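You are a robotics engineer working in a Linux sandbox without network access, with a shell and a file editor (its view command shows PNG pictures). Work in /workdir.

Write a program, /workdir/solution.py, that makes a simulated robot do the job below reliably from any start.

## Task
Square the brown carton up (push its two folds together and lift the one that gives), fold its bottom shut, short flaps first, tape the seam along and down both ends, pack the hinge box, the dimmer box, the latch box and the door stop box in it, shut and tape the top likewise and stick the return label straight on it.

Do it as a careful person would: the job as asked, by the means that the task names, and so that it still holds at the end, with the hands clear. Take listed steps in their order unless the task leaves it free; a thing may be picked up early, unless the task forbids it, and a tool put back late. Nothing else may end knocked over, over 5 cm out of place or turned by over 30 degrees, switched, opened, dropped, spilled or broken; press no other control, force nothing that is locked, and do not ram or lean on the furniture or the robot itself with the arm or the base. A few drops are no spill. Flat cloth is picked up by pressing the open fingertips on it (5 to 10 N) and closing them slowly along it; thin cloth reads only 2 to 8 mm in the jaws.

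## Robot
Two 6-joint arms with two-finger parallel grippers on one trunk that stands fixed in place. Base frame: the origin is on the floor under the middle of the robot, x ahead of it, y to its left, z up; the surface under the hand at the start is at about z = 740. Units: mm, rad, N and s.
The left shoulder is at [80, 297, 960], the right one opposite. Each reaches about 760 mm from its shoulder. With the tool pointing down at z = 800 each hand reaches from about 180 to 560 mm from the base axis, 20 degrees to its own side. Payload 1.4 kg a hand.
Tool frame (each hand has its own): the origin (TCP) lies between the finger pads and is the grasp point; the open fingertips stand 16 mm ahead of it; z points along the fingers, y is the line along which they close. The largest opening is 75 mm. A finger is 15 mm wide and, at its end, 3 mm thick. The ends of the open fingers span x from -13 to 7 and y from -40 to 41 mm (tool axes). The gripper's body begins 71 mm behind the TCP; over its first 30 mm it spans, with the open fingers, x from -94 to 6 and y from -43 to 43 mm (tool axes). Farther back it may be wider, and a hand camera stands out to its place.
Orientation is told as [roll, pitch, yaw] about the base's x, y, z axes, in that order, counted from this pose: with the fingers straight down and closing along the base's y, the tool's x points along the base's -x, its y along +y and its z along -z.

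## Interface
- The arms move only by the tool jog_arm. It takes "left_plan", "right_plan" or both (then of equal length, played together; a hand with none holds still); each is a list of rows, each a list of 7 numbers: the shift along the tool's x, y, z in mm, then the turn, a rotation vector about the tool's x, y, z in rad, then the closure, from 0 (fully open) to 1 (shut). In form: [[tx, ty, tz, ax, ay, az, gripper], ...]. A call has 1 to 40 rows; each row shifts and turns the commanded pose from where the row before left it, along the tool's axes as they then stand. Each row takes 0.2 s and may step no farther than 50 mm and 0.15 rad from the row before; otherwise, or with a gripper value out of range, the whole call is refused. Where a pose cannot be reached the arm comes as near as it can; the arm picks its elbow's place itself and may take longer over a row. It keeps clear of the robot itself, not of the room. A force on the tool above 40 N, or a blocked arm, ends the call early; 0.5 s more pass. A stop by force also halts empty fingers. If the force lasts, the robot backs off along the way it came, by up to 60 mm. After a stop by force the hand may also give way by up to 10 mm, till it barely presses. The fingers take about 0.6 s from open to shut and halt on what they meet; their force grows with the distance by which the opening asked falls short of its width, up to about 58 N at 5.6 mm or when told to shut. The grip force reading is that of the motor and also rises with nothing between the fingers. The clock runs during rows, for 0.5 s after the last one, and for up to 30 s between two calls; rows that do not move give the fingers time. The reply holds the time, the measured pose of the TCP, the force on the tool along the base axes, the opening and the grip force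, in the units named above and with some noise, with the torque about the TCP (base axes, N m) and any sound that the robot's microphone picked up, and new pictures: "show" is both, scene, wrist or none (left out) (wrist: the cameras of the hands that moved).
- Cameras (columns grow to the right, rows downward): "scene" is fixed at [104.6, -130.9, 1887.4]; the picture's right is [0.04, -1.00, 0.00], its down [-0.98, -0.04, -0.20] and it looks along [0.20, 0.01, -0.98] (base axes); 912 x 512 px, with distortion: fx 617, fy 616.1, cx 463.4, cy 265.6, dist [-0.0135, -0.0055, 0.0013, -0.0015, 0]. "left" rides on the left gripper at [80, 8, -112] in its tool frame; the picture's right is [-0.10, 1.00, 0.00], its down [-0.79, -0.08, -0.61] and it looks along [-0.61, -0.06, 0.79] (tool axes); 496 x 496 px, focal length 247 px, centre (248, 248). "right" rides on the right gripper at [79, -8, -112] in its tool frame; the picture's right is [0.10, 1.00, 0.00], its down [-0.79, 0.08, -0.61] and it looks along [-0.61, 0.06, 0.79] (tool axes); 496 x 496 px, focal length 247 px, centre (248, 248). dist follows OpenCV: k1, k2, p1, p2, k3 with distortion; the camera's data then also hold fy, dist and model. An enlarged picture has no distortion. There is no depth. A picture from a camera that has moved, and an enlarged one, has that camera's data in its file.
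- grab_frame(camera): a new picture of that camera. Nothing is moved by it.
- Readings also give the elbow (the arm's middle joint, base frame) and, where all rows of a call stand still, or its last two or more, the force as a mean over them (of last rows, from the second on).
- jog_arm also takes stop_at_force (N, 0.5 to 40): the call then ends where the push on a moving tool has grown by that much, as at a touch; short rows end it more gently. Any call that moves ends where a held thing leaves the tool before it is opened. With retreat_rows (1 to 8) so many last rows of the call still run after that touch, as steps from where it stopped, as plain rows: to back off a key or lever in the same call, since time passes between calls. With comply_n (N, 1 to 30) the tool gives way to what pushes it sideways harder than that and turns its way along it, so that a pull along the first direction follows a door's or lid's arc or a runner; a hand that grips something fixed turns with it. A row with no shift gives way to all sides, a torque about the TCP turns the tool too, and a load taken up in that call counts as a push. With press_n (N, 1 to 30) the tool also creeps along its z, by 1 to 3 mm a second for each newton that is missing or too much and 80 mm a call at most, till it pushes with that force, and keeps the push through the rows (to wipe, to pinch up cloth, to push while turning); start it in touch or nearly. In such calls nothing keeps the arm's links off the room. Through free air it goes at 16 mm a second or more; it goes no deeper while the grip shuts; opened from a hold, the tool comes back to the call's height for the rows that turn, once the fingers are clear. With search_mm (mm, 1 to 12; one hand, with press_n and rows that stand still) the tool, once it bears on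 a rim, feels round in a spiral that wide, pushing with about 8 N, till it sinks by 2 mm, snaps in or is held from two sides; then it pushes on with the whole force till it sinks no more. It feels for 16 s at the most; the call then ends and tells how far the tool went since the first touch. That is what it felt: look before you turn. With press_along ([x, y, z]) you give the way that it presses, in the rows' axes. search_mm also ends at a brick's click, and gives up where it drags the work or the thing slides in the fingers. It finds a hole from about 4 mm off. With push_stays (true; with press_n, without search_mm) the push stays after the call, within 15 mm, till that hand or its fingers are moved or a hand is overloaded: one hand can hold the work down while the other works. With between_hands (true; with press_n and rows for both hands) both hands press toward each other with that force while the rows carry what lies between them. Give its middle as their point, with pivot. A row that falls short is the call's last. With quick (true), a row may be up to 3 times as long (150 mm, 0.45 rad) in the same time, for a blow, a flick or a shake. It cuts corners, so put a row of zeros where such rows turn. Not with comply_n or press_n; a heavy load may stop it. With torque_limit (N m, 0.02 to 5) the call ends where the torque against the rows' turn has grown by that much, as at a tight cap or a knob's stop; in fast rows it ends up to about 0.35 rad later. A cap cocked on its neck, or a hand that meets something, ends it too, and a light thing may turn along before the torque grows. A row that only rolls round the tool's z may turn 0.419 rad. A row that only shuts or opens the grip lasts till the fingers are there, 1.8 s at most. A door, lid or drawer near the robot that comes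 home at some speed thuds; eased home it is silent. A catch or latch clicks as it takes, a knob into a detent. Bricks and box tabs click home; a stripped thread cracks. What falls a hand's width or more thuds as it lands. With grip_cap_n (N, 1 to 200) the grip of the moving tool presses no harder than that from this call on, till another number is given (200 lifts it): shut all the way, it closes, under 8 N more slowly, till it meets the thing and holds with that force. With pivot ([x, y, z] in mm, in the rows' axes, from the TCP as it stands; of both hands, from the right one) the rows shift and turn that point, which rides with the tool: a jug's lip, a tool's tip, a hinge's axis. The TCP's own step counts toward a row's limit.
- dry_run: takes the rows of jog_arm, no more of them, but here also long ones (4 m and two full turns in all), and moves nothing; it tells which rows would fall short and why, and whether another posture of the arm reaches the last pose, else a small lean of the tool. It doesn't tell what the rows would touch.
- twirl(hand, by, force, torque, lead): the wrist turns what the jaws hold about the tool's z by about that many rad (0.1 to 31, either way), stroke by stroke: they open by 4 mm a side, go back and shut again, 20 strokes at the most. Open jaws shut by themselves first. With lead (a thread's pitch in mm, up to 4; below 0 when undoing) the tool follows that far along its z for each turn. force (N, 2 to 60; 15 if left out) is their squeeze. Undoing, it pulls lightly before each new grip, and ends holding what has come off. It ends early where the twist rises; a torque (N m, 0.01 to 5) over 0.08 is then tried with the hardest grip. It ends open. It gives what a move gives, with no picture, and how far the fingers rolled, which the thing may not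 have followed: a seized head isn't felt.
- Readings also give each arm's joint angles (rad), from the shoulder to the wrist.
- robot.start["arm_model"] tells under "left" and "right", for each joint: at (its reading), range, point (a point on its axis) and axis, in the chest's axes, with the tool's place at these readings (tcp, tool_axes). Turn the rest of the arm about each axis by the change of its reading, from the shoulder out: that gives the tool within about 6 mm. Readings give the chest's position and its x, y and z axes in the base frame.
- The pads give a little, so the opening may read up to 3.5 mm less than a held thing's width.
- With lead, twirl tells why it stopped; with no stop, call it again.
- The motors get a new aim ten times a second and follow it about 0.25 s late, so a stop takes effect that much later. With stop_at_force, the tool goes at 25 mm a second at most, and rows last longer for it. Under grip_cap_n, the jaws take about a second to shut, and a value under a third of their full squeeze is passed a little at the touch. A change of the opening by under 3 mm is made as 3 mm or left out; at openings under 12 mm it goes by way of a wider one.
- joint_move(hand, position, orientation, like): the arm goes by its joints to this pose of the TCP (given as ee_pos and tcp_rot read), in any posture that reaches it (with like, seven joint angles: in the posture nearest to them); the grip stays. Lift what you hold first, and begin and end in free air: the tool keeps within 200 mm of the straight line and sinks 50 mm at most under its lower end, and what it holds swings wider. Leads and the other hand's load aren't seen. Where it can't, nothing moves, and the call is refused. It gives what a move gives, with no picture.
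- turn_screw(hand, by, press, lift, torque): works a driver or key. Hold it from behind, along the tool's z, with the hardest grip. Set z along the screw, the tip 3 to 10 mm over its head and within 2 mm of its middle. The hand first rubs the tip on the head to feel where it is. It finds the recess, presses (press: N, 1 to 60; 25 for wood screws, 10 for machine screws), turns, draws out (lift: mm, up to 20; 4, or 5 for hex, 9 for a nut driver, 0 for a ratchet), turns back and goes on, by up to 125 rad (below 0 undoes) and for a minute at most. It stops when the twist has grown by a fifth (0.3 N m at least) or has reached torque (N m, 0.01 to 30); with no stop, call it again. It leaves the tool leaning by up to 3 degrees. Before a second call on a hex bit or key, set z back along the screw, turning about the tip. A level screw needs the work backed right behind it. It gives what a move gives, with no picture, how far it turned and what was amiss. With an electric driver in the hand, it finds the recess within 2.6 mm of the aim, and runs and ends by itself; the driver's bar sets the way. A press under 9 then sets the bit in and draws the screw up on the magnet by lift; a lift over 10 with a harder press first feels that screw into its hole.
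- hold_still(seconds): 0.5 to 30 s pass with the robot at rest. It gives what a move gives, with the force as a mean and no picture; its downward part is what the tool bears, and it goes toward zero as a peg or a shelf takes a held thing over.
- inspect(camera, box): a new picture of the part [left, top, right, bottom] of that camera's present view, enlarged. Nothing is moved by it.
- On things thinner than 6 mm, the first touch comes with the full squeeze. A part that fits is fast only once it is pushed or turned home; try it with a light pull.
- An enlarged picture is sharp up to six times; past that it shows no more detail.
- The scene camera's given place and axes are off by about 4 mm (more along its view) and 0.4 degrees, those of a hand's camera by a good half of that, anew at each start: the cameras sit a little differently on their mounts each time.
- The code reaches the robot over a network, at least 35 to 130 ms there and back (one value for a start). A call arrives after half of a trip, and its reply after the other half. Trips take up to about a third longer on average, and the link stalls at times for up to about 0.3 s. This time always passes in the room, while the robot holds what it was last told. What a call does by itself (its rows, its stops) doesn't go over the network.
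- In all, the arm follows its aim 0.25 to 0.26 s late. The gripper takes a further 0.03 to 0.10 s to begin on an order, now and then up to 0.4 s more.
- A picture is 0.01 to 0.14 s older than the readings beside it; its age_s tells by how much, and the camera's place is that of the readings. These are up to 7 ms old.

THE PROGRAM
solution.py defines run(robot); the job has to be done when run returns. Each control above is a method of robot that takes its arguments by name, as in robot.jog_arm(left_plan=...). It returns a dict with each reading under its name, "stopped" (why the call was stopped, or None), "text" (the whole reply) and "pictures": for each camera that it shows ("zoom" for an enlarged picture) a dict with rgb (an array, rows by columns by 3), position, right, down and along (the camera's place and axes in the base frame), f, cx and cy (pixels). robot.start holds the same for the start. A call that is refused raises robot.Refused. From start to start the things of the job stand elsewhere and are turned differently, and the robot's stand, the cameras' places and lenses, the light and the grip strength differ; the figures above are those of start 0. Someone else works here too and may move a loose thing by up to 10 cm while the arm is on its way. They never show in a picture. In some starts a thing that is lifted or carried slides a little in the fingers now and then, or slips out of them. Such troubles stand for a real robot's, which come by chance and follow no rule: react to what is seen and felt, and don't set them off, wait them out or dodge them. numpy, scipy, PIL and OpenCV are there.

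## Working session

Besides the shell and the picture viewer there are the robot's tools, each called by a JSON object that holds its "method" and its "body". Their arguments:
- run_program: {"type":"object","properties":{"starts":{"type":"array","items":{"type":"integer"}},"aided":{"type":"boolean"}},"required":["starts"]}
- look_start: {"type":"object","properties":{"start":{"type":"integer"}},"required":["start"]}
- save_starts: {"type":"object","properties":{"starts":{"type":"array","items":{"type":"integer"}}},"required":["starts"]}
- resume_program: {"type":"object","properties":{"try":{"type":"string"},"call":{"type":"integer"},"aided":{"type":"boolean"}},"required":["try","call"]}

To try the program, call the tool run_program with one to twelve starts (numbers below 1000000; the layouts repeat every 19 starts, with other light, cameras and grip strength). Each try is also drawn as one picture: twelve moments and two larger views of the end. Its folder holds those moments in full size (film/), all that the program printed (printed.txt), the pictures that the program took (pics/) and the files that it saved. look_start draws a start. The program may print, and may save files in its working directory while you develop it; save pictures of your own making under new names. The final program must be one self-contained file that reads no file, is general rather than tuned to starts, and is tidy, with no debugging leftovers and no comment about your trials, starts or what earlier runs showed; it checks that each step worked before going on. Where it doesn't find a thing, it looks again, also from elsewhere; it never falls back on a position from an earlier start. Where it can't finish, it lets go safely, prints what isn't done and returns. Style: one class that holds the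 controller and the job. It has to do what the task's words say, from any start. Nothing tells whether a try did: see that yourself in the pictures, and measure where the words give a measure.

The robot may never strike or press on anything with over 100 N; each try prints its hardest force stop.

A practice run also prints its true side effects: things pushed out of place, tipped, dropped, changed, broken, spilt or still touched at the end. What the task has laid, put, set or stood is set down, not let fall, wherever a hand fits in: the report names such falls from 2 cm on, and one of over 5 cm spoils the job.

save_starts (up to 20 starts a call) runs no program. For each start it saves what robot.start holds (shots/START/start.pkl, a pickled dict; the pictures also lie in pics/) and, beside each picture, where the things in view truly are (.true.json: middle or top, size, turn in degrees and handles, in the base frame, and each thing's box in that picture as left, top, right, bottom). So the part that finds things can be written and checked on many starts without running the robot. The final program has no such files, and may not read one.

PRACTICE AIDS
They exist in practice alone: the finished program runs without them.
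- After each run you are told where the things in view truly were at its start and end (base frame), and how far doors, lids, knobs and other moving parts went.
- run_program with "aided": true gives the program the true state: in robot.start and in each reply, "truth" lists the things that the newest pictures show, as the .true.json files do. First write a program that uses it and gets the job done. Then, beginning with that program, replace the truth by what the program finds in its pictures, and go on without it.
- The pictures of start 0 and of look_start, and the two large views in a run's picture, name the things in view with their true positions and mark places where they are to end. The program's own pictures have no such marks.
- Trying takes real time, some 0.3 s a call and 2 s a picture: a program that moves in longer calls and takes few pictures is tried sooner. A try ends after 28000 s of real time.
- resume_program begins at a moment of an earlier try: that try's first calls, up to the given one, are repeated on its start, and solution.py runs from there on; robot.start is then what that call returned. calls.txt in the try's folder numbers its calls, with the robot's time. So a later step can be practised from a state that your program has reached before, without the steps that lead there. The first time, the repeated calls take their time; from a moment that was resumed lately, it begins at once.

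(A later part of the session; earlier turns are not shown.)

```bash
cd /workdir && cat src/10_motion.py src/12_planning.py
```

```text
class Job:
    """The controller of the two arms and the packing job."""

    def __init__(self, robot):
        self.robot = robot
        self.last = robot.start
        self.offset = {h: np.zeros(6) for h in HANDS}
        self.lens_error = {c: Pose() for c in HANDS + ("scene",)}
        self.scene = View("scene", robot.start["pictures"]["scene"])
        self.lens = {h: View(h, robot.start["pictures"][h]) for h in HANDS}
        self.mount = {h: self.read(h).inv() @ self.lens[h].told for h in HANDS}
        self.sent = {h: self.read(h) for h in HANDS}
        self.goal = dict(self.sent)
        self.load = {h: None for h in HANDS}
        self.grip = {h: 0.0 for h in HANDS}
        self.held = {h: None for h in HANDS}
        self.extra = {h: np.zeros(3) for h in HANDS}
        self.point = {h: vec(0, 0, 16) for h in HANDS}
        self.things = {}
        self.carton = None

    # ---- poses: "read" is what the motors tell, all others are corrected by the joint offsets

    def read(self, hand):
        return Pose(self.last[hand + "_ee_pos"], Rotation.from_euler("xyz", self.last[hand + "_tcp_rot"]).as_matrix() @ DOWN)

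    def corrected(self, hand, pose):
        return forward(hand, inverse(hand, pose)[0] + self.offset[hand])

    def at(self, hand):
        return self.corrected(hand, self.read(hand))

    def aim(self, hand):
        return self.goal[hand]

    def give(self, hand, pose):
        """How far the soft joints yield to the pose's push and to the weight in the hand."""
        push = pose.push
        if self.load[hand] is not None:
            weight, middle = self.load[hand]
            push = push + pose.pushing((0, 0, weight), pose(middle)).push
        return jacobian(hand, inverse(hand, pose)[0]).T @ push / STIFFNESS if push.any() else np.zeros(6)

    def spring(self, hand, point):
        """The arm's stiffness (N/mm, a matrix) at a point that rides with the tool."""
        pose = self.aim(hand)
        J = vec([pose.pushing(f, point).push for f in np.eye(3)]) @ jacobian(hand, inverse(hand, pose)[0])
        return np.linalg.inv(1000 * (J / STIFFNESS) @ J.T + 0.3 * np.eye(3))

    def room(self, hand, pose):
        """Least distance to a joint limit (degrees) or to the end of the reach (mm)."""
        q, room = inverse(hand, pose)
        q = q - self.offset[hand]
        return min(room + 3 * (room > 3), np.degrees(np.minimum(q - LIMITS[:, 0], LIMITS[:, 1] - q)).min())

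    def force(self, hand):
        return vec(self.last[hand + "_force"])

    def width(self, hand):
        return float(self.last[hand + "_grip_width"])

    # ---- motion

    def row(self, hand, pose, closure):
        """The row that leads from the pose last sent to this one."""
        self.goal[hand], self.grip[hand] = pose, closure
        q = inverse(hand, pose)[0] - self.offset[hand] + self.give(hand, pose)
        step = self.sent[hand].inv() @ forward(hand, np.clip(q, LIMITS[:, 0] + 0.005, LIMITS[:, 1] - 0.005))
        shift, turn = step.p, log(step.R)
        scale = 1 / max(1.0, norm(shift) / 49.5, norm(turn) / 0.149)
        self.sent[hand] = self.sent[hand] @ Pose(shift * scale, rot(turn * scale))
        return [round(float(v), 6) for v in np.r_[shift * scale, turn * scale, closure]]

    def play(self, plans, **options):
        """Play lists of (pose, closure), one a row. Returns False if the motion was stopped or fell short."""
        count, first = max(len(plan) for plan in plans.values()), 0
        while first < count:
            rows, passed = {hand: [] for hand in plans}, {hand: [] for hand in plans}
            for (hand, plan), i in product(plans.items(), range(first, min(count, first + 40))):
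                rows[hand].append(self.row(hand, *plan[min(i, len(plan) - 1)]))
                passed[hand].append((self.sent[hand], self.goal[hand]))
            self.last = self.robot.jog_arm(**{hand + "_plan": rows[hand] for hand in plans}, **options)
            short = dict(re.findall(r"(left|right) hand out of reach[^:]*: row (\d+)", self.last["text"]))
            if not self.last["stopped"] and not short:
                first += 40
                continue
            for hand in HANDS:
                if self.last["stopped"] or hand in short:
                    self.sent[hand], self.goal[hand] = self.read(hand), self.at(hand)
                elif hand in plans:
                    self.sent[hand], self.goal[hand] = passed[hand][int(short[OTHER[hand]]) - 1]
            slip = re.search(r"row (\d+).*held thing left", self.last["stopped"] or "")
            if not slip or any(self.held[hand] is not None for hand in plans):
                return False
            first += max(1, int(slip[1]))  # card that yields between the fingers is no lost load
        return True

    def move(self, left=None, right=None, speed=150.0, spin=35.0, grip=None, rest=0, joints=False, **options):
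        """Move through poses on straight lines (or by the joints), at mm/s and degrees/s."""
        ways = {h: w if isinstance(w, list) else [w] for h, w in (("left", left), ("right", right)) if w is not None}
        now = {h: self.aim(h) for h in ways}
        closure = {h: self.grip[h] if grip is None else grip.get(h, self.grip[h]) if isinstance(grip, dict) else grip for h in ways}
        plans = {h: [] for h in ways}
        for i in range(max(len(w) for w in ways.values())):
            goal = {h: w[min(i, len(w) - 1)] for h, w in ways.items()}
            seconds = 0.0
            for h in ways:
                probe = [self.between(h, now[h], goal[h], t, joints) for t in np.linspace(0, 1, 7 if joints else 2)]
                seconds = max(seconds, norm(goal[h].push[:3] - now[h].push[:3]) / 10)
                for a, b in zip(probe, probe[1:]):
                    part = max(norm(b.p - a.p) / speed, np.degrees(norm(log(a.R.T @ b.R))) / spin)
                    seconds = max(seconds, part * (len(probe) - 1))
            count = max(1, int(np.ceil(seconds / 0.2 - 0.05)))
            for h in ways:
                plans[h] += [(self.between(h, now[h], goal[h], k / count, joints), closure[h]) for k in range(1, count + 1)]
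            now = goal
        return self.play({h: plan + plan[-1:] * rest for h, plan in plans.items()}, **options)

    @staticmethod
    def between(hand, a, b, t, joints):
        if not joints:
            return a.toward(b, t)
        pose = forward(hand, (1 - t) * inverse(hand, a)[0] + t * inverse(hand, b)[0])
        return Pose(pose.p, pose.R, a.push + t * (b.push - a.push))

    def go(self, hand, way, **options):
        return self.move(**{hand: way}, **options)

    def jaws(self, hand, opening, rest=3, **options):
        """Set the opening in mm."""
        return self.go(hand, self.aim(hand), grip=float(np.clip(1 - opening / 75, 0, 1)), rest=rest, **options)

    def settle(self, within=0.8, tries=3, **goals):
        """Move to poses in free air, and take out what the joints' friction leaves over."""
        sent = dict(goals)
        self.move(**sent, speed=60, rest=1)
        for _ in range(tries):
            misses = {h: goals[h].p - self.at(h).p for h in goals}
            if max(norm(m) for m in misses.values()) < within:
                break
            sent = {h: sent[h] + 0.8 * np.clip(misses[h], -8, 8) for h in goals}
            self.move(**sent, speed=60, rest=1)
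        return {h: sent[h].p - goals[h].p for h in goals}

    def firm(self, cap=7.0, free=None, **options):
        """One short move in contact. What it falls short by adds to the push of the next, which makes the arms stiff.
        Along a hand's free direction the push stays as given."""
        goals = {h: options.pop(h) for h in HANDS if h in options}
        pushed = {h: Pose(g.p, g.R, g.push + g.pushing(self.extra[h], g(self.point[h])).push) for h, g in goals.items()}
        done = self.move(**pushed, **{"speed": 60, **options})
        for hand, goal in goals.items():
            point = goal(self.point[hand])
            keep = np.eye(3) - (np.outer(free[hand], free[hand]) if free and hand in free else 0)
            more = keep @ self.spring(hand, point) @ keep @ (point - self.at(hand)(self.point[hand]))
            extra = self.extra[hand] + 0.6 * more
            self.extra[hand] = extra * min(1.0, cap / (norm(extra) + 1e-6))
        return done

    def ease(self, *hands):
        for hand in hands or HANDS:
            self.extra[hand] = np.zeros(3)

    @staticmethod
    def need(condition, trouble):
        if not condition:
            raise Failed(trouble)

    def on_track(self, *hands, within=18.0):
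        for hand in hands:
            point = self.point[hand]
            self.need(norm(self.at(hand)(point) - self.aim(hand)(point)) < within, "the %s hand was held back" % hand)
    # ---- keeping clear of things

    def blocks(self, *without):
        found = {"table": [Block(Pose((0, 0, TABLE - 50)), (4000, 4000, 100))],
                 "trunk": [Block(Pose((-20, 0, 885)), (360, 820, 30)), Block(Pose((-50, 0, 1400)), (70, 70, 1000))],
                 "carton": self.carton.blocks() if self.carton else [], **self.things}
        return [block for name, blocks in found.items() if name not in without for block in blocks]

    def balls(self, hand, pose=None, opening=None):
        q = pose if isinstance(pose, np.ndarray) else inverse(hand, pose or self.aim(hand))[0]
        if opening is None:
            opening = max(self.width(hand), 75 * (1 - self.grip[hand]))
        return arm_balls(hand, q, opening, self.held[hand])

    def rate(self, hand, way, blocks, opening=None, other=None, touching=0, enough=15.0, beat=-999.0):
        """The least of joint room (degrees) and clearance (mm) along a way. Blocks may be given pose by pose."""
        worst = enough
        for pose in way:
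            worst = min(worst, self.room(hand, pose))
            if worst <= beat:
                return worst
        for i, pose in enumerate(way):
            balls = self.balls(hand, pose, opening)
            if touching:
                balls = balls[norm(balls[:, :3] - pose(0, 0, 16)) > touching]
            worst = min(worst, distance(balls, blocks[i] if isinstance(blocks[0], list) else blocks),
                        999 if other is None else ball_distance(balls, other) - 18)
            if worst <= beat:
                break
        return worst

    def choose(self, hand, make, options, blocks, opening=None, other=None, touching=0, enough=15.0, least=0.0, what="the work"):
        """The first of the options whose way is rated high enough, or else the best."""
        option, rating = self.best(options, lambda o, beat: self.rate(hand, make(*o), blocks, opening, other, touching, enough, beat), enough)
        self.need(rating >= least, "the %s hand has no room for %s" % (hand, what))
        return option

    def route(self, hand, goal, blocks, opening=None):
        """Joint angles to pass through on a free way to the goal (two random trees, then short cuts)."""
        other = self.balls(OTHER[hand])
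        ends = [inverse(hand, pose)[0] for pose in (self.aim(hand), goal)]
        low, high = LIMITS[:, 0] + self.offset[hand] + 0.04, LIMITS[:, 1] + self.offset[hand] - 0.04

        def gap(balls):
            return min(distance(balls, blocks), ball_distance(balls, other) - 18)

        end_balls = [self.balls(hand, q, opening) for q in ends]
        end_gaps = [gap(balls) - 2 for balls in end_balls]

        def free(a, b):
            t = 0.0
            while t < 1:
                balls = self.balls(hand, a + t * (b - a), opening)
                needed = min([20.0] + [g + 0.1 * norm(balls - e).max() for g, e in zip(end_gaps, end_balls)])
                spare = gap(balls) - needed
                if spare < 0:
                    return False
                t += (0.8 * spare + 6) / (100 * norm(self.balls(hand, a + (t + 0.01) * (b - a), opening) - balls).max() + 1e-6)
            return True

        if free(*ends):
            return ends[1:]
        random = np.random.default_rng(0)
        trees = [[[q]] for q in ends]
        for attempt in range(1500):
            own, far = trees[attempt % 2], trees[1 - attempt % 2]
            wish = ends[0] + random.uniform(0, 1, 6) * (ends[1] - ends[0]) + random.normal(0, 0.3 + attempt / 2000, 6)
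            branch = min(own, key=lambda b: norm(b[-1] - wish))
            step = np.clip(wish, low, high) - branch[-1]
            q = branch[-1] + step * min(1.0, random.uniform(0.1, 0.9) / norm(step))
            if not free(q, branch[-1]):
                continue
            own.append(branch + [q])
            meeting = min(far, key=lambda b: norm(b[-1] - q))
            if free(q, meeting[-1]):
                path = (own[-1] + meeting[::-1])[::1 - 2 * (attempt % 2)]
                for _ in range(40):
                    i, j = sorted(random.choice(len(path) - 1, 2, replace=False))
                    a, b = [path[k] + random.uniform() * (path[k + 1] - path[k]) for k in (i, j)]
                    if free(a, b):
                        path = path[:i + 1] + [a, b] + path[j + 1:]
                corners = [0]
                while corners[-1] < len(path) - 1:
                    i = corners[-1]
                    corners.append(next(j for j in range(len(path) - 1, i, -1) if j == i + 1 or free(path[i], path[j])))
                return [path[i] for i in corners[1:]]
        raise Failed("no free way for the %s arm" % hand)

    def travel(self, hand, goal, opening=None, blocks=None, speed=220.0):
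        """Bring a hand to a pose through free air, around what stands in the way."""
        widest = None if opening is None else max(opening, self.width(hand))
        way = [forward(hand, q) for q in self.route(hand, goal, self.blocks() if blocks is None else blocks, widest)]
        if not self.go(hand, [pose for pose in way for _ in range(2)], joints=True, speed=speed, spin=40,
                       grip=None if opening is None else 1 - opening / 75):
            raise Failed("the %s arm met something on its way" % hand)

    def travel_both(self, **goals):
        """Bring both hands to their (pose, opening), in an order in which neither is in the other's way."""
        gaps = {h: ball_distance(self.balls(h, *goals[h]), self.balls(OTHER[h])) for h in HANDS}
        first = max(HANDS, key=gaps.get)
        if gaps[first] < 35:
            self.watch(OTHER[first], self.carton.pose.p)
        for hand in (first, OTHER[first]):
            self.travel(hand, *goals[hand])

    def watch(self, hand, point):
        """Take a hand out of the way, also of the scene camera, with its own camera turned to a point."""
        side, eye = SIDE[hand], self.scene.pose.p
        sight = [Block(Pose(point + t * (eye - point), axes(eye - point, x=(1, 0, 0))), (330 * (1 - t), 330 * (1 - t), 150)) for t in (0.1, 0.25, 0.4, 0.55)]
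        blocks, other = self.blocks(), self.balls(OTHER[hand])

        def pose(height, azimuth, radius, roll):
            wrist = vec(60, 300 * side, height) + rz(side * azimuth) @ vec(radius, 0, 0)
            aim = unit(point - wrist)
            return Pose(wrist, pointing(heading(aim), -np.degrees(np.arcsin(aim[2])), side * roll)) @ Pose((44, 0, 166))

        def rating(goal, beat):
            if self.rate(hand, [goal], blocks, 75, other, enough=40, beat=5) <= 5 or distance(self.balls(hand, goal, 75), blocks) < 30:
                return -900.0
            return distance(self.balls(hand, goal, 75), sight)

        goal, _ = self.best((pose(*o) for o in product((1170, 1110), (5, 25, -15, 50), (250, 320, 200), (0, 45, -45))), rating, 0)
        if norm(goal.p - self.aim(hand).p) > 25:
            self.travel(hand, goal, 75)
```

```bash
cd /workdir && cat src/20_calibration.py src/22_seeing.py src/28_layout.py src/30_squaring.py
```

```text
    # ---- cameras and self-calibration

    def place_view(self, view):
        """Give a view the corrected place of its camera."""
        if view.name == "scene":
            view.pose = view.told @ self.lens_error["scene"]
        else:
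            view.tool = self.corrected(view.name, view.told @ self.mount[view.name].inv())
            view.pose = view.tool @ self.mount[view.name] @ self.lens_error[view.name]
        return view

    def look(self, camera, box=None):
        if box is None:
            picture = self.robot.grab_frame(camera=camera)["pictures"][camera]
        else:
            picture = self.robot.inspect(camera=camera, box=[int(v) for v in box])["pictures"]["zoom"]
        view = self.place_view(View(camera, picture))
        view.opening = None if camera == "scene" else self.width(camera)
        return view

    @staticmethod
    def features(view):
        """SIFT features of a picture and of slanted copies of it, so that far-apart views match."""
        gray = cv2.cvtColor(view.rgb, cv2.COLOR_RGB2GRAY)
        mask = np.full(gray.shape, 255, np.uint8)
        if view.name != "scene":
            outline = [(240, 200), (258, 200), (330, 315), (405, 340), (405, 420), (355, 496), (140, 496), (90, 420),
                       (90, 340), (168, 315)]
            cv2.fillPoly(mask, [np.int32(outline * view.size / 496)], 0)
        sift = cv2.SIFT_create(nfeatures=900 if view.name != "scene" else 2000, contrastThreshold=0.015)
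        places, marks = [np.zeros((0, 2))], [np.zeros((0, 128), np.float32)]
        for squeeze, angle in ((1, 0), (1.8, 0), (1.8, 45), (1.8, 90), (1.8, 135)):
            M = 1.3 * np.diag([1 / squeeze, 1]) @ rz(angle)[:2, :2]
            corners = vec([(0, 0), (1, 0), (0, 1), (1, 1)]) * view.size @ M.T
            warp, size = np.c_[M, -corners.min(0)], tuple(int(v) for v in np.ptp(corners, axis=0))
            keys, marked = sift.detectAndCompute(cv2.warpAffine(gray, warp, size, flags=cv2.INTER_CUBIC),
                                                 cv2.erode(cv2.warpAffine(mask, warp, size), np.ones((9, 9))))
            if keys:
                places.append((vec([k.pt for k in keys]) - 0.25 - warp[:, 2]) @ np.linalg.inv(M).T + 0.5)
                marks.append(np.sqrt(marked / marked.sum(1, keepdims=True)))
        return np.vstack(places), np.vstack(marks)

    def match_views(self, views):
        """Pairs of rays that meet in one point: both views' numbers and both rays."""
        found = [self.features(v) for v in views]
        pairs = []
        for i, (places_i, marks_i) in enumerate(found):
            for j, (places_j, marks_j) in enumerate(found[:i]):
                if views[i].name == views[j].name == "scene" or min(len(places_i), len(places_j)) < 20:
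                    continue
                likeness = marks_i @ marks_j.T
                best = likeness.argmax(1)
                top = likeness[np.arange(len(best)), best]
                keep = np.flatnonzero((top > 0.88) & (top >= likeness.max(0)[best]))
                elsewhere = np.abs(places_j[None] - places_j[best[keep]][:, None]).max(2) > 5
                second = np.where(elsewhere, likeness[keep], 0).max(1)
                keep = keep[1 - top[keep] < 0.56 * (1 - second)]
                if len(keep) >= 8:
                    pairs.append(np.c_[np.tile([i, j], (len(keep), 1)), views[i].rays(places_i[keep]),
                                       views[j].rays(places_j[best[keep]])])
        if not pairs:
            raise Failed("the cameras see nothing in common")
        pairs = np.vstack(pairs)
        return pairs[:, 0].astype(int), pairs[:, 1].astype(int), pairs[:, 2:5], pairs[:, 5:8]

    def calibrate(self, views):
        """Find the joint offsets and camera mounts with which the rays of matched features meet."""
        first, second, rays_a, rays_b = self.match_views(views)
        n = len(views)
        lens = np.r_[[0.005] * 3, [2.0] * 3]
        arm = np.r_[np.radians([1.5, 0.6, 0.6, 2.5, 2.5, 3.0]), lens]
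        play = np.r_[[0.0015] * 3, [0.5] * 3]
        spread = np.r_[arm, arm, [0.007] * 3, [4.0] * 3,
                       np.ravel([play * (0.02 if v.name == "scene" else 1) for v in views])]

        def cameras(x):
            for k, hand in enumerate(HANDS):
                self.offset[hand] = x[12 * k:12 * k + 6].copy()
            for name, k in (("left", 6), ("right", 18), ("scene", 24)):
                self.lens_error[name] = Pose(x[k + 3:k + 6], rot(x[k:k + 3]))
            return [self.place_view(v).pose for v in views]

        x = np.zeros(len(spread))
        for scale in [0.06] * 3 + [0.025] * 3 + [0.01] * 4 + [0.004] * 4 + [0.002] * 6:
            chain = np.c_[np.zeros((6 * n, 30)), np.eye(6 * n)]
            moved = [cameras(x + np.eye(len(x))[k] * spread * 0.01) for k in range(30)]
            poses = cameras(x)
            for k in range(30):
                chain[:, k] = np.ravel([np.r_[log(b.R @ a.R.T), b.p - a.p] for a, b in zip(poses, moved[k])]) / (0.01 * spread[k])
            own = x[30:].reshape(n, 6)
            R = vec([rot(d[:3]) @ pose.R for d, pose in zip(own, poses)])
            P = vec([pose.p for pose in poses]) + own[:, 3:]
            a, b = np.einsum("nij,nj->ni", R[first], rays_a), np.einsum("nij,nj->ni", R[second], rays_b)
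            length = norm(P[second] - P[first])[:, None]
            t = (P[second] - P[first]) / length
            normal = np.cross(a, b)
            miss = (normal * t).sum(1)
            lever = np.hypot(norm(np.cross(b, t)), norm(np.cross(t, a))) + 1e-6
            weight = (lever > 0.2) / (1 + (miss / lever / scale) ** 2) / (lever * scale * 2)
            slide = (normal - t * miss[:, None]) / length
            values = np.c_[np.cross(a, np.cross(b, t)), -slide, np.cross(b, np.cross(t, a)), slide] * weight[:, None]
            columns = np.c_[6 * first[:, None] + np.arange(6), 6 * second[:, None] + np.arange(6)]
            J = sparse.csr_matrix((values.ravel(), (np.repeat(np.arange(len(miss)), 12), columns.ravel())),
                                  shape=(len(miss), 6 * n))
            x -= np.linalg.solve(chain.T @ (J.T @ J).toarray() @ chain + np.diag(spread ** -2.0),
                                 chain.T @ (J.T @ (miss * weight)) + x / spread ** 2)
        cameras(x)
        self.goal = {h: self.corrected(h, self.sent[h]) for h in HANDS}
        good = np.abs(miss / lever) < 0.003
        return good.sum(), good.mean()

    def survey(self):
        """Look over the table from several postures with both hands, and calibrate on those pictures."""
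        postures = [((230, 430, 1030), (0, -25, 0)), ((400, 400, 940), (-55, -35, 10)), ((330, 170, 1060), (25, -35, -20)),
                    ((400, 150, 910), (65, -5, 0)), ((210, 190, 960), (-25, -25, 25)), ((340, 330, 1010), (15, -10, -30)),
                    ((250, 500, 990), (-20, -10, 0))]
        views = []
        self.move(**{h: Pose(np.maximum(self.aim(h).p, (-999, -999, 980)), self.aim(h).R) for h in HANDS}, grip=1.0)
        for (x, y, z), (yaw, pitch, roll) in postures:
            goals = {h: Pose((x, s * y, z), rz(s * yaw) @ rx(s * roll) @ ry(pitch) @ DOWN) for h, s in SIDE.items()}
            self.move(**goals, joints=True, speed=220, spin=40, rest=2)
            views += [self.look(h) for h in HANDS]
        views.append(self.look("scene"))
        count, share = self.calibrate(views)
        self.place_view(self.scene)
        if count < 500 or share < 0.4:
            raise Failed("the cameras could not be calibrated")
        return views


    # ---- seeing

    def views_of(self, point, radius, cameras=("scene", "left", "right")):
        """Enlarged pictures round a point, from those cameras that have it in view."""
        views = []
        for camera in cameras:
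            whole = self.scene if camera == "scene" else self.lens[camera]
            if camera != "scene":
                whole.pose = self.at(camera) @ self.mount[camera]
            middle = whole.project(point)
            if whole.inside(middle, -40):
                half = radius * whole.f[0] / max(radius, (point - whole.pose.p) @ whole.pose.R[:, 2])
                box = np.r_[np.maximum(middle - half, 0), np.minimum(middle + half, whole.size)]
                views.append(self.look(camera, box if (box[2:] - box[:2]).max() < 0.85 * whole.size[0] else None))
        return views

    # ---- where the work is done

    def on_table(self, point):
        return cv2.pointPolygonTest(self.table, (float(point[0]), float(point[1])), True)

    @staticmethod
    def best(options, rating, enough):
        """The first option that is rated high enough, or else the best, with its rating."""
        found, top = None, -999.0
        for option in options:
            this = rating(option, top)
            if this > top:
                found, top = option, this
            if top >= enough:
                break
        return found, top

    @staticmethod
    def spots_round(x, y, yaw, xs, ys, yaws=(0,)):
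        return [spot_at(x + dx, y + dy, yaw + turn) for dx, dy, turn in sorted(product(xs, ys, yaws), key=lambda d: norm(vec(d) * (1, 1, 3)))]

    def standing_room(self, spot, blocks):
        """How well the standing carton keeps clear of blocks, and stays on the table."""
        foot = Block(spot + 20 * UP, np.r_[2 * Carton.HALF[:2], 16])
        return min(distance(foot.balls(), blocks), 45 + min(self.on_table(corner) for corner in foot.corners()))

    def plan_spots(self):
        """Spots for folding the flaps, for taping and for packing, as the arms need them and the room allows."""
        fixed = self.blocks("table", "carton", "gun", *BOXES)

        def taping(spot, beat):
            rating = self.standing_room(spot, fixed + self.things["gun"])
            for height in (Carton.ON_FLAPS, Carton.ON_BOTTOM):
                if rating > beat:
                    rating = min(rating, self.plan_stroke(spot + height * UP, Gun.BACKHAND, fixed)[-1])
            return rating

        def standing(spot, _):
            return self.standing_room(spot, fixed)

        self.tape_spot = self.best(self.spots_round(455, -20, 57, range(-45, 61, 15), range(-40, 121, 20), (-6, 0, 6, 12)), taping, 14)[0]
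        self.fold_spot = self.best(self.spots_round(425, 5, 22, range(-40, 81, 10), (0, 15)), standing, 22)[0]
        self.pack_spot = self.best(self.spots_round(405, 85, 12, range(-40, 81, 10), (0, 15)), standing, 22)[0]
        self.zone = [Block(spot + 95 * UP, np.r_[2 * Carton.HALF[:2], 190])
                     for spot in (self.tape_spot, self.tape_spot.toward(self.fold_spot, 0.5), self.fold_spot, self.pack_spot)]

    # ---- squaring up

    @staticmethod
    def fold_at(hand, square):
        """Where a hand's fold lies, from the carton's spot."""
        return vec(0, 116, -1.6) if hand == "left" else vec(0, -118 - 166 * cos(square), 166 * sin(square) - 1.2)

    def on_fold(self, hand, spot, square, along, pitch, lean, shift=(0, 0, 0), force=(0, 0, 0)):
        """The corner of the shut fingertips on a fold."""
        side = SIDE[hand]
        if hand == "left":
            lean += np.interp(square, (50, 100), (0, 50 - lean))
        R = spot.R @ rx(-side * lean) @ ry(-pitch) @ DOWN
        self.point[hand] = vec(7, -3 * side, 16)
        point = spot(self.fold_at(hand, square) + (along, 0, 0) + shift)
        return Pose(point - R @ self.point[hand], R).pushing(spot.R @ vec(force), point)

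    def opening_spots(self):
        """Where the carton is opened (out from under the trunk) and where it slides to as its right fold rises."""
        spot = self.carton.spot
        begin = spot + (max(0.0, 352 + 120 * abs(sin(spot.yaw())) - spot.p[0]), 0, 0)
        slides = np.linspace(max(0.0, begin.p[1] - 40), 0, 8)
        around = self.blocks("table", "carton", *BOXES)
        return begin, self.best((begin @ Pose((0, -slide, 0)) for slide in slides),
                                lambda end, _: distance(Block(end + 20 * UP, (272, 247, 16)).balls(), around), 30)[0]

    def square_up(self, attempt=0):
        """Push the two folds together, lift the right one and bend the carton past square, so that it stays open."""
        spot, (begin, end) = self.carton.spot, self.opening_spots()
        blocks, lift = self.blocks("table", "carton"), (0, 1.5, -1.5, 3)[attempt % 4]

        def slid(square):
            return begin.toward(end, np.clip((cos(25) - cos(square)) / cos(25), 0, 1))

        def way(hand, *style):
            out = (0, 9 * SIDE[hand], 0)
            ready = self.on_fold(hand, spot, 2, *style, out)
            return [ready + 70 * UP, ready] + [self.on_fold(hand, slid(a), a, *style) for a in (2, 50, 100, 117 - 17 * SIDE[hand])]

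        def styles(along):
            found = {}
            for hand, pitches, leans in (("left", (25, 10, 40, 0, -15), (28, 18)), ("right", (35, 22, 48, 8), (20, 12, 30))):
                found[hand] = self.best(product([along], pitches, leans), lambda o, beat: self.rate(hand, way(hand, *o), blocks, 0, beat=beat), 7)
            return found

        style = self.best(map(styles, (0, -20, 20, -38, 38)), lambda found, _: min(found[h][1] for h in HANDS), 7)[0]
        self.note("styles", str(style))
        self.need(min(style[h][1] for h in HANDS) > -3, "there is no room at the carton's folds")
        style = {h: style[h][0] for h in HANDS}
        self.travel_both(**{h: (way(h, *style[h])[0], 0) for h in HANDS})
        self.need(self.find_carton() < 5, "the carton was moved")
        spot = self.carton.spot
        trim = self.settle(**{h: way(h, *style[h])[1] + lift * UP * (h == "right") for h in HANDS})

        def squeeze(place, square, force, shift=0.0):
            toward = unit(self.fold_at("left", square) - self.fold_at("right", square))
            return {"left": self.on_fold("left", place, square, *style["left"], force=(0, -force * toward[1], -0.7)),
                    "right": self.on_fold("right", place, square, *style["right"], (0, 0, shift), force * toward)}

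        def span():
            return norm(self.at("left")(self.point["left"]) - self.at("right")(self.point["right"]))

        for place, square, force in ((spot, 2, 0), (spot, 2, 8), (begin, 2, 8), (begin, 10, 8), (begin, 10, 16), (begin, 13, 19)):
            self.move(**{h: goal + trim[h] for h, goal in squeeze(place, square, force, lift).items()}, speed=35, rest=2)
            self.note("press", square, force, span())
            self.need(span() > 375, "a finger slipped off its fold")
        for square in (18, 24, 31, 38, 46, 55, 64, 73, 82, 91, 100):
            arm = 240 * 170 * sin(square) / norm(self.fold_at("left", square) - self.fold_at("right", square))
            self.firm(**squeeze(slid(square), square, min(16.0, 520 / arm)), cap=4, free={"right": spot.R[:, 1]} if square < 35 else None)
            self.note("open", square, span())
            self.on_track("left", "right", within=30)
        self.ease()

        def press(square, moment, out=0.0):
            down = min(6.0, max(0.0, moment - 84) / (170 * sin(square - 90) + 34)) if square > 90 else 0
            return self.on_fold("right", end, square, *style["right"], (0, 0, 2 + out), (0, 0.2 * down + 0.5 * (moment > 0), -down))

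        self.go("right", press(103, 400))
        away = self.aim("left").ahead(0)
        self.go("left", [away + end.R @ vec(0, 14, 8), away + end.R @ vec(0, 40, 70), away + end.R @ vec(0, 150, 150)])
        for square in (110, 118, 126, 133, 137):
            self.firm(right=press(square, 400 + 12 * (square - 110)), cap=2.5, rest=2 * (square > 135))
            self.note("bend", square)
        self.ease()
        self.go("right", [press(a, 6 * (a - 80)) for a in range(130, 89, -8)] + [press(85, 0, 12), press(85, 0, 45)], speed=60)
        self.carton = self.carton.moved(end, 78)
```

```bash
cd /workdir && cat src/40_turning.py src/45_folding.py src/50_taping.py
```

```text
    # ---- turning the carton

    def stand_up(self, spot, height):
        """Take the lying carton by the near flap of its roof and rock it over its far edge onto its far end."""
        carton = self.carton
        foot = vec(-Carton.HALF[0], 0, -height)
        reach = vec(Carton.WIDTH * (sin(carton.square) - 0.5), 0, Carton.LONG + 68) - foot
        poise = np.degrees(np.arctan2(reach[2], reach[0]))
        start = Pose(carton.flap(2)(0, 0, 68), carton.spot.R)
        end = spot @ Pose((foot[0], -Carton.WIDTH / 2 * cos(carton.square), 0))

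        def pose(turn, roll, dip, steep, tilt):
            rise = ry(tilt - 90) @ reach
            place = start.toward(end @ Pose((max(rise[0], 0), 0, 0)), np.clip((tilt - 15) / (poise - 15), 0, 1))
            R = place.R @ ry(np.clip(tilt + 8, dip, steep)) @ pointing(turn, 0, roll)
            return Pose(np.r_[place.p[:2], TABLE + rise[2] if tilt else start.p[2]], R).ahead(-7)

        def way(*option):
            return [pose(*option, 0).ahead(-45)] + [pose(*option, t) for t in (0, 25, 42, poise, 75, 90)]

        hand, loose = "right", max(poise + 6, 58)
        options = [(turn, roll, dip, steep) for dip, steep, turn, roll in product((24, 30, 36), (60, 52), (0, 15, -15, 30), (90, -90))]
        option = self.choose(hand, way, options, self.blocks("carton"), 34, enough=8, what="standing the carton up")
        self.travel(hand, way(*option)[0], 40)
        self.go(hand, pose(*option, 0), speed=60, rest=1)
        self.pinch(hand)
        self.go(hand, [pose(*option, t) for t in np.linspace(5, loose, 12)], speed=80)
        self.note("poised")
        self.go(hand, [pose(*option, t) for t in np.linspace(loose, 80, 4)], speed=70, grip=1 - 15 / 75)
        self.go(hand, [pose(*option, t) for t in (85, 90)], speed=50, grip=1 - 24 / 75, rest=2)
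        self.go(hand, [pose(*option, 90), pose(*option, 90).ahead(-25) + 25 * UP], speed=60, grip=0.4)
        self.carton = Carton(spot, height, carton.square, carton.upper, carton.lower)

    def clamp_ends(self, poses, point):
        """Take the shut carton between two fingertips on its end walls. Returns the hands' goals for a pose of that axle."""
        def goal(hand, cant, lean, axle, gap=0.0, force=0.0, weight=0.0):
            side = SIDE[hand]
            R = axle.R @ rx(-side * cant) @ ry(-lean) @ DOWN
            self.point[hand] = vec(0, side * 37.5, 16)
            touch = axle(0, side * (Carton.HALF[1] + gap), 0)
            return Pose(touch - R @ self.point[hand], R).pushing(axle.R @ vec(0, -side * force, weight / 2), touch)

        first, style = self.carton.pose @ Pose(point), {}
        for hand in HANDS:
            style[hand] = self.choose(hand, lambda *o: [goal(hand, *o, first + 45 * UP, 15)] + [goal(hand, *o, p) for p in [first] + poses],
                                      product((42, 52), (25, 10, 40, 0, -15)), self.blocks("carton"), 75, enough=8, what="the carton's ends")
        self.travel_both(**{h: (goal(h, *style[h], first + 45 * UP, 15), 75) for h in HANDS})

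        def both(*place):
            return {h: goal(h, *style[h], *place) for h in HANDS}

        self.settle(within=1.5, **both(first, 10))
        for force in (0, 4, 9):
            self.firm(**both(first, -1, force), free={"left": first.R[:, 1]}, cap=4)
            self.note("clamp", force)
        self.on_track("left", "right")
        return first, both

    def topple(self, spot):
        """Lift the carton by its near upper corners, so that it swings over, and lay it on its far wall."""
        point = vec(-62, 0, 27)
        reach = point - (Carton.HALF[0], 0, -Carton.ON_FLAPS)
        foot = spot @ Pose((-Carton.ON_FLAPS, 0, 0))
        arc = [foot @ Pose(ry(tilt) @ reach) for tilt in (50, 58, 66, 74, 81, 87, 90)]
        first, both = self.clamp_ends([arc[0] + 10 * UP, arc[-1]], point)
        high = Pose(np.r_[first.p[:2], arc[0].p[2] + 10], first.R)
        carry = [high.toward(arc[0] + 10 * UP, t) for t in np.linspace(0, 1, 7)[1:]]
        for axle in [first.toward(high, t) for t in (0.2, 0.45, 0.7, 1)] + carry + arc:
            self.firm(**both(axle, -1, 9, np.interp(axle.p[2], (arc[0].p[2] - 5, high.p[2]), (1.3, 2.5))), free={"left": axle.R[:, 1]}, cap=4)
            self.note("topple", axle.p[2])
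            self.on_track("left", "right", within=25)
        self.ease()
        self.move(**{h: [both(arc[-1], 18)[h], both(arc[-1] + 50 * UP, 18)[h]] for h in HANDS}, speed=60)
        self.carton = Carton(spot, None, 90, self.carton.lower[[0, 1, 3, 2]], self.carton.upper[[0, 1, 3, 2]])

    # ---- flaps

    @staticmethod
    def astride(hand, wall, lean, cant=0.0):
        """Tool axes that point down a wall and close across it, the wrist leaning toward the shoulder."""
        along = wall.R[:, 1] * np.sign(wall.R[:, 1] @ (wall.p - vec(60, 300 * SIDE[hand], 0)))
        return rot(wall.R[:, 1] * np.radians(cant)) @ pointing(heading(along), 90 - lean)

    def pinch(self, *hands):
        self.move(**{h: self.aim(h) for h in hands}, grip=1.0, rest=3, grip_cap_n=200)
        self.need(min(self.width(h) for h in hands) > 1.0, "a flap was missed")

    def let_go(self, hand, opening=40, rise=50):
        self.jaws(hand, opening, rest=1)
        self.go(hand, self.aim(hand) + (0, 0, rise), speed=100)

    def take_ends(self, spot):
        """Pinch both short flaps and set the carton square on a spot."""
        square, grasps = self.carton.moved(spot, 90), {}
        for k, hand in enumerate(HANDS):
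            def way(lean):
                poses = [Pose(c.flap(k)(0, SIDE[hand] * 27, 74), self.astride(hand, c.wall(k)[0], lean)) for c in (self.carton, square)]
                return [poses[0] + (0, 0, 40)] + poses

            grasps[hand] = way(*self.choose(hand, way, product((20, 28, 36, 44)), self.blocks("carton"), 55, enough=6,
                                            what="taking a short flap"))
        self.travel_both(**{h: (grasps[h][0], 55) for h in HANDS})
        self.move(**{h: grasps[h][1] for h in HANDS}, speed=70)
        self.pinch(*HANDS)
        self.move(**{h: grasps[h][2] for h in HANDS}, speed=60, rest=1)
        self.carton, self.point = square, {h: vec(0, 0, 16) for h in HANDS}

    def tuck(self, hand, k):
        """Push a pinched short flap in and press it against its wall, so that it springs back no farther than shut."""
        wall = self.carton.wall(k)[0]

        def pose(lean, inward, up, push=0.0, opening=0.0):
            """A pad's end at a point off the hinge: the outer pad's, or with an opening below 0 the inner one's."""
            point = wall(-inward, SIDE[hand] * 27, Carton.SHORT + up)
            goal = tip_at(point - wall.R[:, 0] * opening / 2, self.astride(hand, wall, lean))
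            return goal.pushing(wall.R @ unit((-up, 0, -inward)) * push, point)

        def way(lean):
            return [pose(lean, 46, 58, 0, -62), pose(lean, 46, 5, 3.5, -62), pose(lean, 42, -22, 3.5, -62), pose(lean, 2, -24)]

        blocks = self.blocks("carton") + self.carton.blocks()[6:8]
        lean, = self.choose(hand, way, product((10, 18, 26, 32)), blocks, 62, self.balls(OTHER[hand]), enough=5, least=-8,
                            what="folding a short flap")
        other = OTHER[hand]
        hold = Pose(self.aim(other).p, self.aim(other).R)
        for angle in (5, 12, 20, 30, 42, 55, 70, 85, 100, 114):
            opening = min(4 + angle, 36)
            goal = pose(lean, 60 * sin(angle), 60 * cos(angle), min(4.0, angle / 4), opening)
            self.firm(**{hand: goal, other: hold.pushing(-goal.push[:3] * (1, 1, 0) - 5 * UP)}, free={other: UP},
                      grip={hand: 1 - opening / 75})
            self.note("push", angle)
        self.ease()
        above, level, deep, pinch = way(lean)
        self.move(**{hand: [pose(lean, 48, 60, 0, 62), above, level, deep], other: hold}, speed=90, grip={hand: 1 - 62 / 75})
        self.note("deep")
        self.play({hand: [(deep.toward(pinch, t), 1 - (62 - 50 * t) / 75) for t in np.linspace(0.2, 0.7, 5)]})
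        self.note("tuck")
        self.carton.upper[k] = 78

    def keel(self, cant):
        """The shut right fingers with their long back edge level on both short flaps."""
        R = self.carton.pose.R @ rz(90) @ rx(cant) @ pointing(0, 50, 180)
        return Pose(self.carton.pose(-22, 52, Carton.SHORT + 1) - R @ vec(-8, 0, 16), R)

    def on_side(self, k, y, R, angle, opening=0.0, push=0.0, slant=0.0):
        """The outer pad's end on a long flap, pushing down on it at a slant toward the seam."""
        side = 1 - 2 * (k % 2)
        point = self.carton.flap(k, 1, angle)(min(opening, 2), side * y, 66)
        outward = R[:, 1] * np.sign(side * R[:, 1] @ self.carton.pose.R[:, 0])
        force = self.carton.pose.R @ ry(side * slant) @ UP * -push
        return tip_at(point - outward * opening / 2, R).pushing(force, point)

    def fold_sides(self, spot):
        """Fold the long flaps over the short ones, turning the carton onto a spot on the way. The left hand stays on them."""
        carton, around = self.carton, self.blocks("carton")

        def far(lean, angle, tilt, *push):
            return self.on_side(2, 94, self.carton.pose.R @ ry(-tilt) @ pointing(-90, 90 - lean), angle, *push)

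        def near(lean, cant, angle, *push):
            return self.on_side(3, -35, self.astride("right", self.carton.wall(3)[0], lean, cant), angle, *push)

        def turned(pose, t=1.0):
            turn = carton.spot.toward(spot, t) @ carton.spot.inv()
            return Pose(turn(pose.p), turn.R @ pose.R, np.r_[turn.R @ pose.push[:3], turn.R @ pose.push[3:]])

        cant, = self.choose("right", lambda cant: [self.keel(cant) + up * UP for up in (100, 0)], product((0, -8, -14)),
                            around + carton.blocks()[6:8], 0, enough=4, least=-8, what="the short flaps")
        lean, = self.choose("left", lambda lean: [far(lean, 0, 0), far(lean, 42, 42), turned(far(lean, 42, 42)), turned(far(lean, 90, -10))],
                            product((42, 36, 30, 24)), around, 20, enough=6, what="the far flap")
        keel = self.keel(cant)
        self.travel("left", far(lean, 0, 0) + 45 * UP, 50)
        self.go("left", far(lean, 0, 0), speed=70)
        self.pinch("left")
        self.travel("right", keel + 100 * UP, 0)
        self.go("right", [keel + 15 * UP, keel.pushing(-3 * UP, keel(-50, 0, -20))], speed=70)
        self.go("left", [far(lean, angle, angle, 0, 9, 8) for angle in range(0, 43, 6)], speed=60, spin=25)
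        self.note("far")
        self.go("right", [keel + 15 * UP, keel + 95 * UP])
        carton.upper[2] = 42
        option = self.choose("right", lambda *o: [near(o[0], 25, 0).ahead(-40), near(*o, 0)] + [turned(near(*o, a)) for a in (0, 90)],
                             product((25, 15, 35, 45), (6, 12, 18)), around, 40, enough=6, what="the near flap")
        hold = near(*option, 0)
        self.travel("right", near(option[0], 25, 0).ahead(-40), 50)
        self.go("right", hold, speed=70)
        self.pinch("right")
        self.move(**{h: [turned(self.aim(h), t) for t in np.linspace(0.125, 1, 8)] for h in HANDS}, speed=50, spin=15, rest=1)
        self.carton, hold = carton.moved(spot), turned(hold)
        self.note("turned")
        carton = self.carton
        for angle, tilt, opening in ((42, 42, 0), (46, 42, 16), (52, 36, 30), (60, 26, 36), (70, 14, 36), (80, 0, 36), (90, -10, 36), (91, -10, 36), (91, -10, 0)):
            goal = far(lean, angle, tilt, opening, 8, 0.85 * (90 - angle))
            self.firm(left=goal, right=hold.pushing(-goal.push[:3] * (0.7, 0.7, 0) - 4 * UP), grip={"left": 1 - opening / 75},
                      free={"right": UP})
            self.note("far", angle)
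            self.on_track("left")
        self.ease()
        carton.upper[2], hold = 90, far(lean, 90, -10) + 3 * UP
        self.move(left=hold.pushing(-20 * UP, hold(0, 0, 16)), right=near(*option, 0))
        for angle in (0, 8, 16, 26, 38, 50, 64, 78, 90, 90):
            opening = 36
            goal = near(*option, angle, opening, min(8, 2 + angle / 8), 0.85 * (90 - angle))
            self.firm(right=goal, left=hold.pushing(-goal.push[:3] * (0.6, 0.6, 0) - 20 * UP, hold(0, 0, 16)),
                      grip={"right": 1 - opening / 75}, free={"left": UP})
            self.note("near", angle)
            self.on_track("left", "right")
        self.ease()
        self.go("left", far(lean, 90, -10, 0, 8))
        self.go("left", far(lean, 90, -10, 44, 8), grip=1 - 44 / 75, speed=50, rest=1)
        self.move(left=far(lean, 90, 0, 44).pushing(-18 * UP, carton.pose(0, 94, 52)), right=self.aim("right").ahead(0) + 60 * UP, speed=60)
        self.note("pin")
        carton.upper[2:] = 90

    # ---- the tape gun

    def take_gun(self, grasp):
        """Grip the lying gun's handle and lift it."""
        for _ in range(3):
            self.travel("right", self.gun @ grasp + 70 * UP, 55)
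            if self.find_gun() < 12:
                break
        goal = self.gun @ grasp
        self.go("right", goal + 45 * UP, speed=80)
        self.settle(right=goal)
        self.jaws("right", 0, grip_cap_n=200)
        self.need(15 < self.width("right") < 26, "the tape gun's handle was missed")
        self.hold = self.gun.inv() @ self.at("right")
        self.hold.p[1] = grasp.p[1]
        self.load["right"], self.held["right"] = (Gun.WEIGHT, self.hold.inv()(Gun.MIDDLE)), placed(self.hold.inv(), Gun.BALLS)
        self.things.pop("gun", None)
        self.need(self.go("right", goal + 70 * UP, speed=80), "the tape gun slipped out")

    def lay_gun(self, place):
        goal = place @ self.hold
        self.travel("right", goal + 80 * UP)
        self.go("right", goal + 10 * UP, speed=70)
        goal += self.settle(within=2, right=goal + 8 * UP)["right"] * (1, 1, 0)
        self.go("right", goal, speed=40, rest=1)
        self.load["right"] = self.held["right"] = None
        self.go("right", goal, rest=2)
        self.let_go("right", 55, 70)
        self.gun, self.things["gun"] = place, Gun.blocks(place)

    def gun_rest(self):
        """A place where the gun lies turned so that the hand can grip it both ways round."""
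        blocks = self.blocks("table", "gun") + self.zone

        def rating(place, beat):
            worst = min(self.on_table(place(-107, 60, 0)) - 30, self.on_table(place.p), distance(placed(place, Gun.BALLS), blocks) - 6)
            way = [place @ grasp + up * UP for grasp in (Gun.BACKHAND, Gun.FOREHAND) for up in (0, 75)] if worst > beat else []
            return min(worst, self.rate("right", way, blocks, 55, beat=beat))

        places = [spot_at(x, y, yaw) @ Pose((107, -60, Gun.HEIGHT - TABLE)) for x, y, yaw in
                  sorted(product(range(220, 640, 20), range(-620, -150, 20), range(-110, 131, 10)), key=lambda o: np.hypot(o[0] - 350, o[1] + 300))]
        place, room = self.best(places, rating, 14)
        self.note("rest", place.p, place.yaw(), room)
        self.need(room > 0, "there is no room to turn the tape gun")
        return place

    def plan_stroke(self, carton, hold, blocks):
        """The gun's tilt down the last wall, the left hand's pose that steadies the carton meanwhile, and their rating."""
        kept, self.held["right"] = self.held["right"], placed(hold.inv(), Gun.BALLS)
        found = []
        for tilt in (46, 58, 70):
            way = [carton @ Pose((0, y, z), Gun.upright(t)) @ hold for y, z, t in ((-150, 10, 5), (-135, 70, 5), (142, 70, tilt), (142, 12, tilt))]
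            other = np.vstack([self.balls("right", pose, 20) for pose in way[2:]])
            poses = (tip_at(carton(66, y, Carton.HALF[2] + 3), pointing(bearing, dip, roll))
                     for dip, roll, y, bearing in product((48, 36, 26), (0, -45, -90), (20, 70, -30), (-85, -100, -70)))
            steady, rating = self.best(poses, lambda p, beat: self.rate("left", [p], blocks, 0, other, beat=beat), 15)
            found.append((tilt, steady, min(rating, self.rate("right", way, blocks, 20))))
            if found[-1][2] >= 15:
                break
        self.held["right"] = kept
        return max(found, key=lambda plan: plan[2])

    def tape(self):
        """Draw the gun up the right end, along the seam and down the left end, while the left hand holds the carton."""
        carton = self.carton.pose
        holder = [self.aim("left").ahead(0), 18.0]
        last_tilt, steady, _ = self.plan_stroke(carton, self.hold, self.blocks("carton"))
        wall, top = Carton.HALF[1] + Gun.ROLLER - 4, Carton.HALF[2] + Gun.ROLLER

        def roll(y, z, tilt, ahead=0.0, up=0.0, free=None):
            gun, force = carton @ Pose((0, y, z), Gun.upright(tilt)), carton.R @ vec(0, ahead, up)
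            hold = holder[0].pushing(-holder[1] * UP - force * (0.4, 0.4, 0), holder[0](0, 0, 16))
            self.need(self.firm(right=(gun @ self.hold).pushing(force, gun.p), left=hold, cap=6,
                                free={"left": UP, **({"right": carton.R[:, free]} if free else {})}), "the tape gun was stopped")
            self.note("roll", y, z, carton.inv()(self.at("right")(self.point["right"])))
            self.on_track("right", within=26)
            return carton.inv()(self.at("right")(self.point["right"]))

        self.travel("right", carton @ Pose((0, -wall - 24, 20), Gun.upright(5)) @ self.hold)
        self.find_held_gun()
        carton = self.carton.pose
        self.point["right"] = self.hold.inv().p
        for gap, force in ((18, 0), (9, 0), (5, 0), (1, 2), (0, 5), (0, 7)):
            roll(-wall - gap, 6, 5, force, 0, force and 1)
        for z, force in ((15, 6), (24, 6), (33, 6), (41, 6), (47, 6), (53, 4), (58, 2), (64, 1)):
            roll(-wall, z, 5, force, 1, 1)
        for _ in range(4):
            if roll(3 - wall, top + 6, 5, 0, 1, 1)[2] > top + 2:
                break
        roll(13 - wall, top + 5, 10)
        for y, force in ((-114, 0), (-113, 3), (-112, 7), (-98, 7), (-80, 7), (-60, 7), (-40, 7), (-20, 7), (0, 7)):
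            roll(y, top, 15, 0.1 * force, -force, 2)
        self.ease("left")
        self.go("left", [holder[0], holder[0] + 35 * UP], speed=60)
        self.travel("left", steady + 30 * UP, 0)
        self.go("left", steady, speed=60)
        holder[:] = steady, 16.0
        for y in (0, 20, 40, 60, 80, 97, 108, 113):
            roll(y, top, np.interp(y, (0, 97), (20, last_tilt)), 0.7, -7, 2)
        roll(114, top + 2, last_tilt)
        for y, z in ((wall + 3, top + 3), (wall + 9, top - 8), (wall + 8, 42), (wall + 5, 40)):
            roll(y, z, last_tilt)
        for z, force in ((40, 2), (40, 6), (32, 6), (24, 6), (15, 6), (8, 6)):
            roll(wall, z, last_tilt, -force, -0.1 * force, 1)
        roll(wall + 6, 8, 30, -3, 0, 1)  # the blade comes onto the tape
        roll(wall + 20, 25, 40)
        self.ease()
        self.move(left=[steady, steady + 35 * UP], right=carton @ Pose((0, wall + 20, 90), Gun.upright(40)) @ self.hold, speed=80)
        self.point["right"] = vec(0, 0, 16)
```

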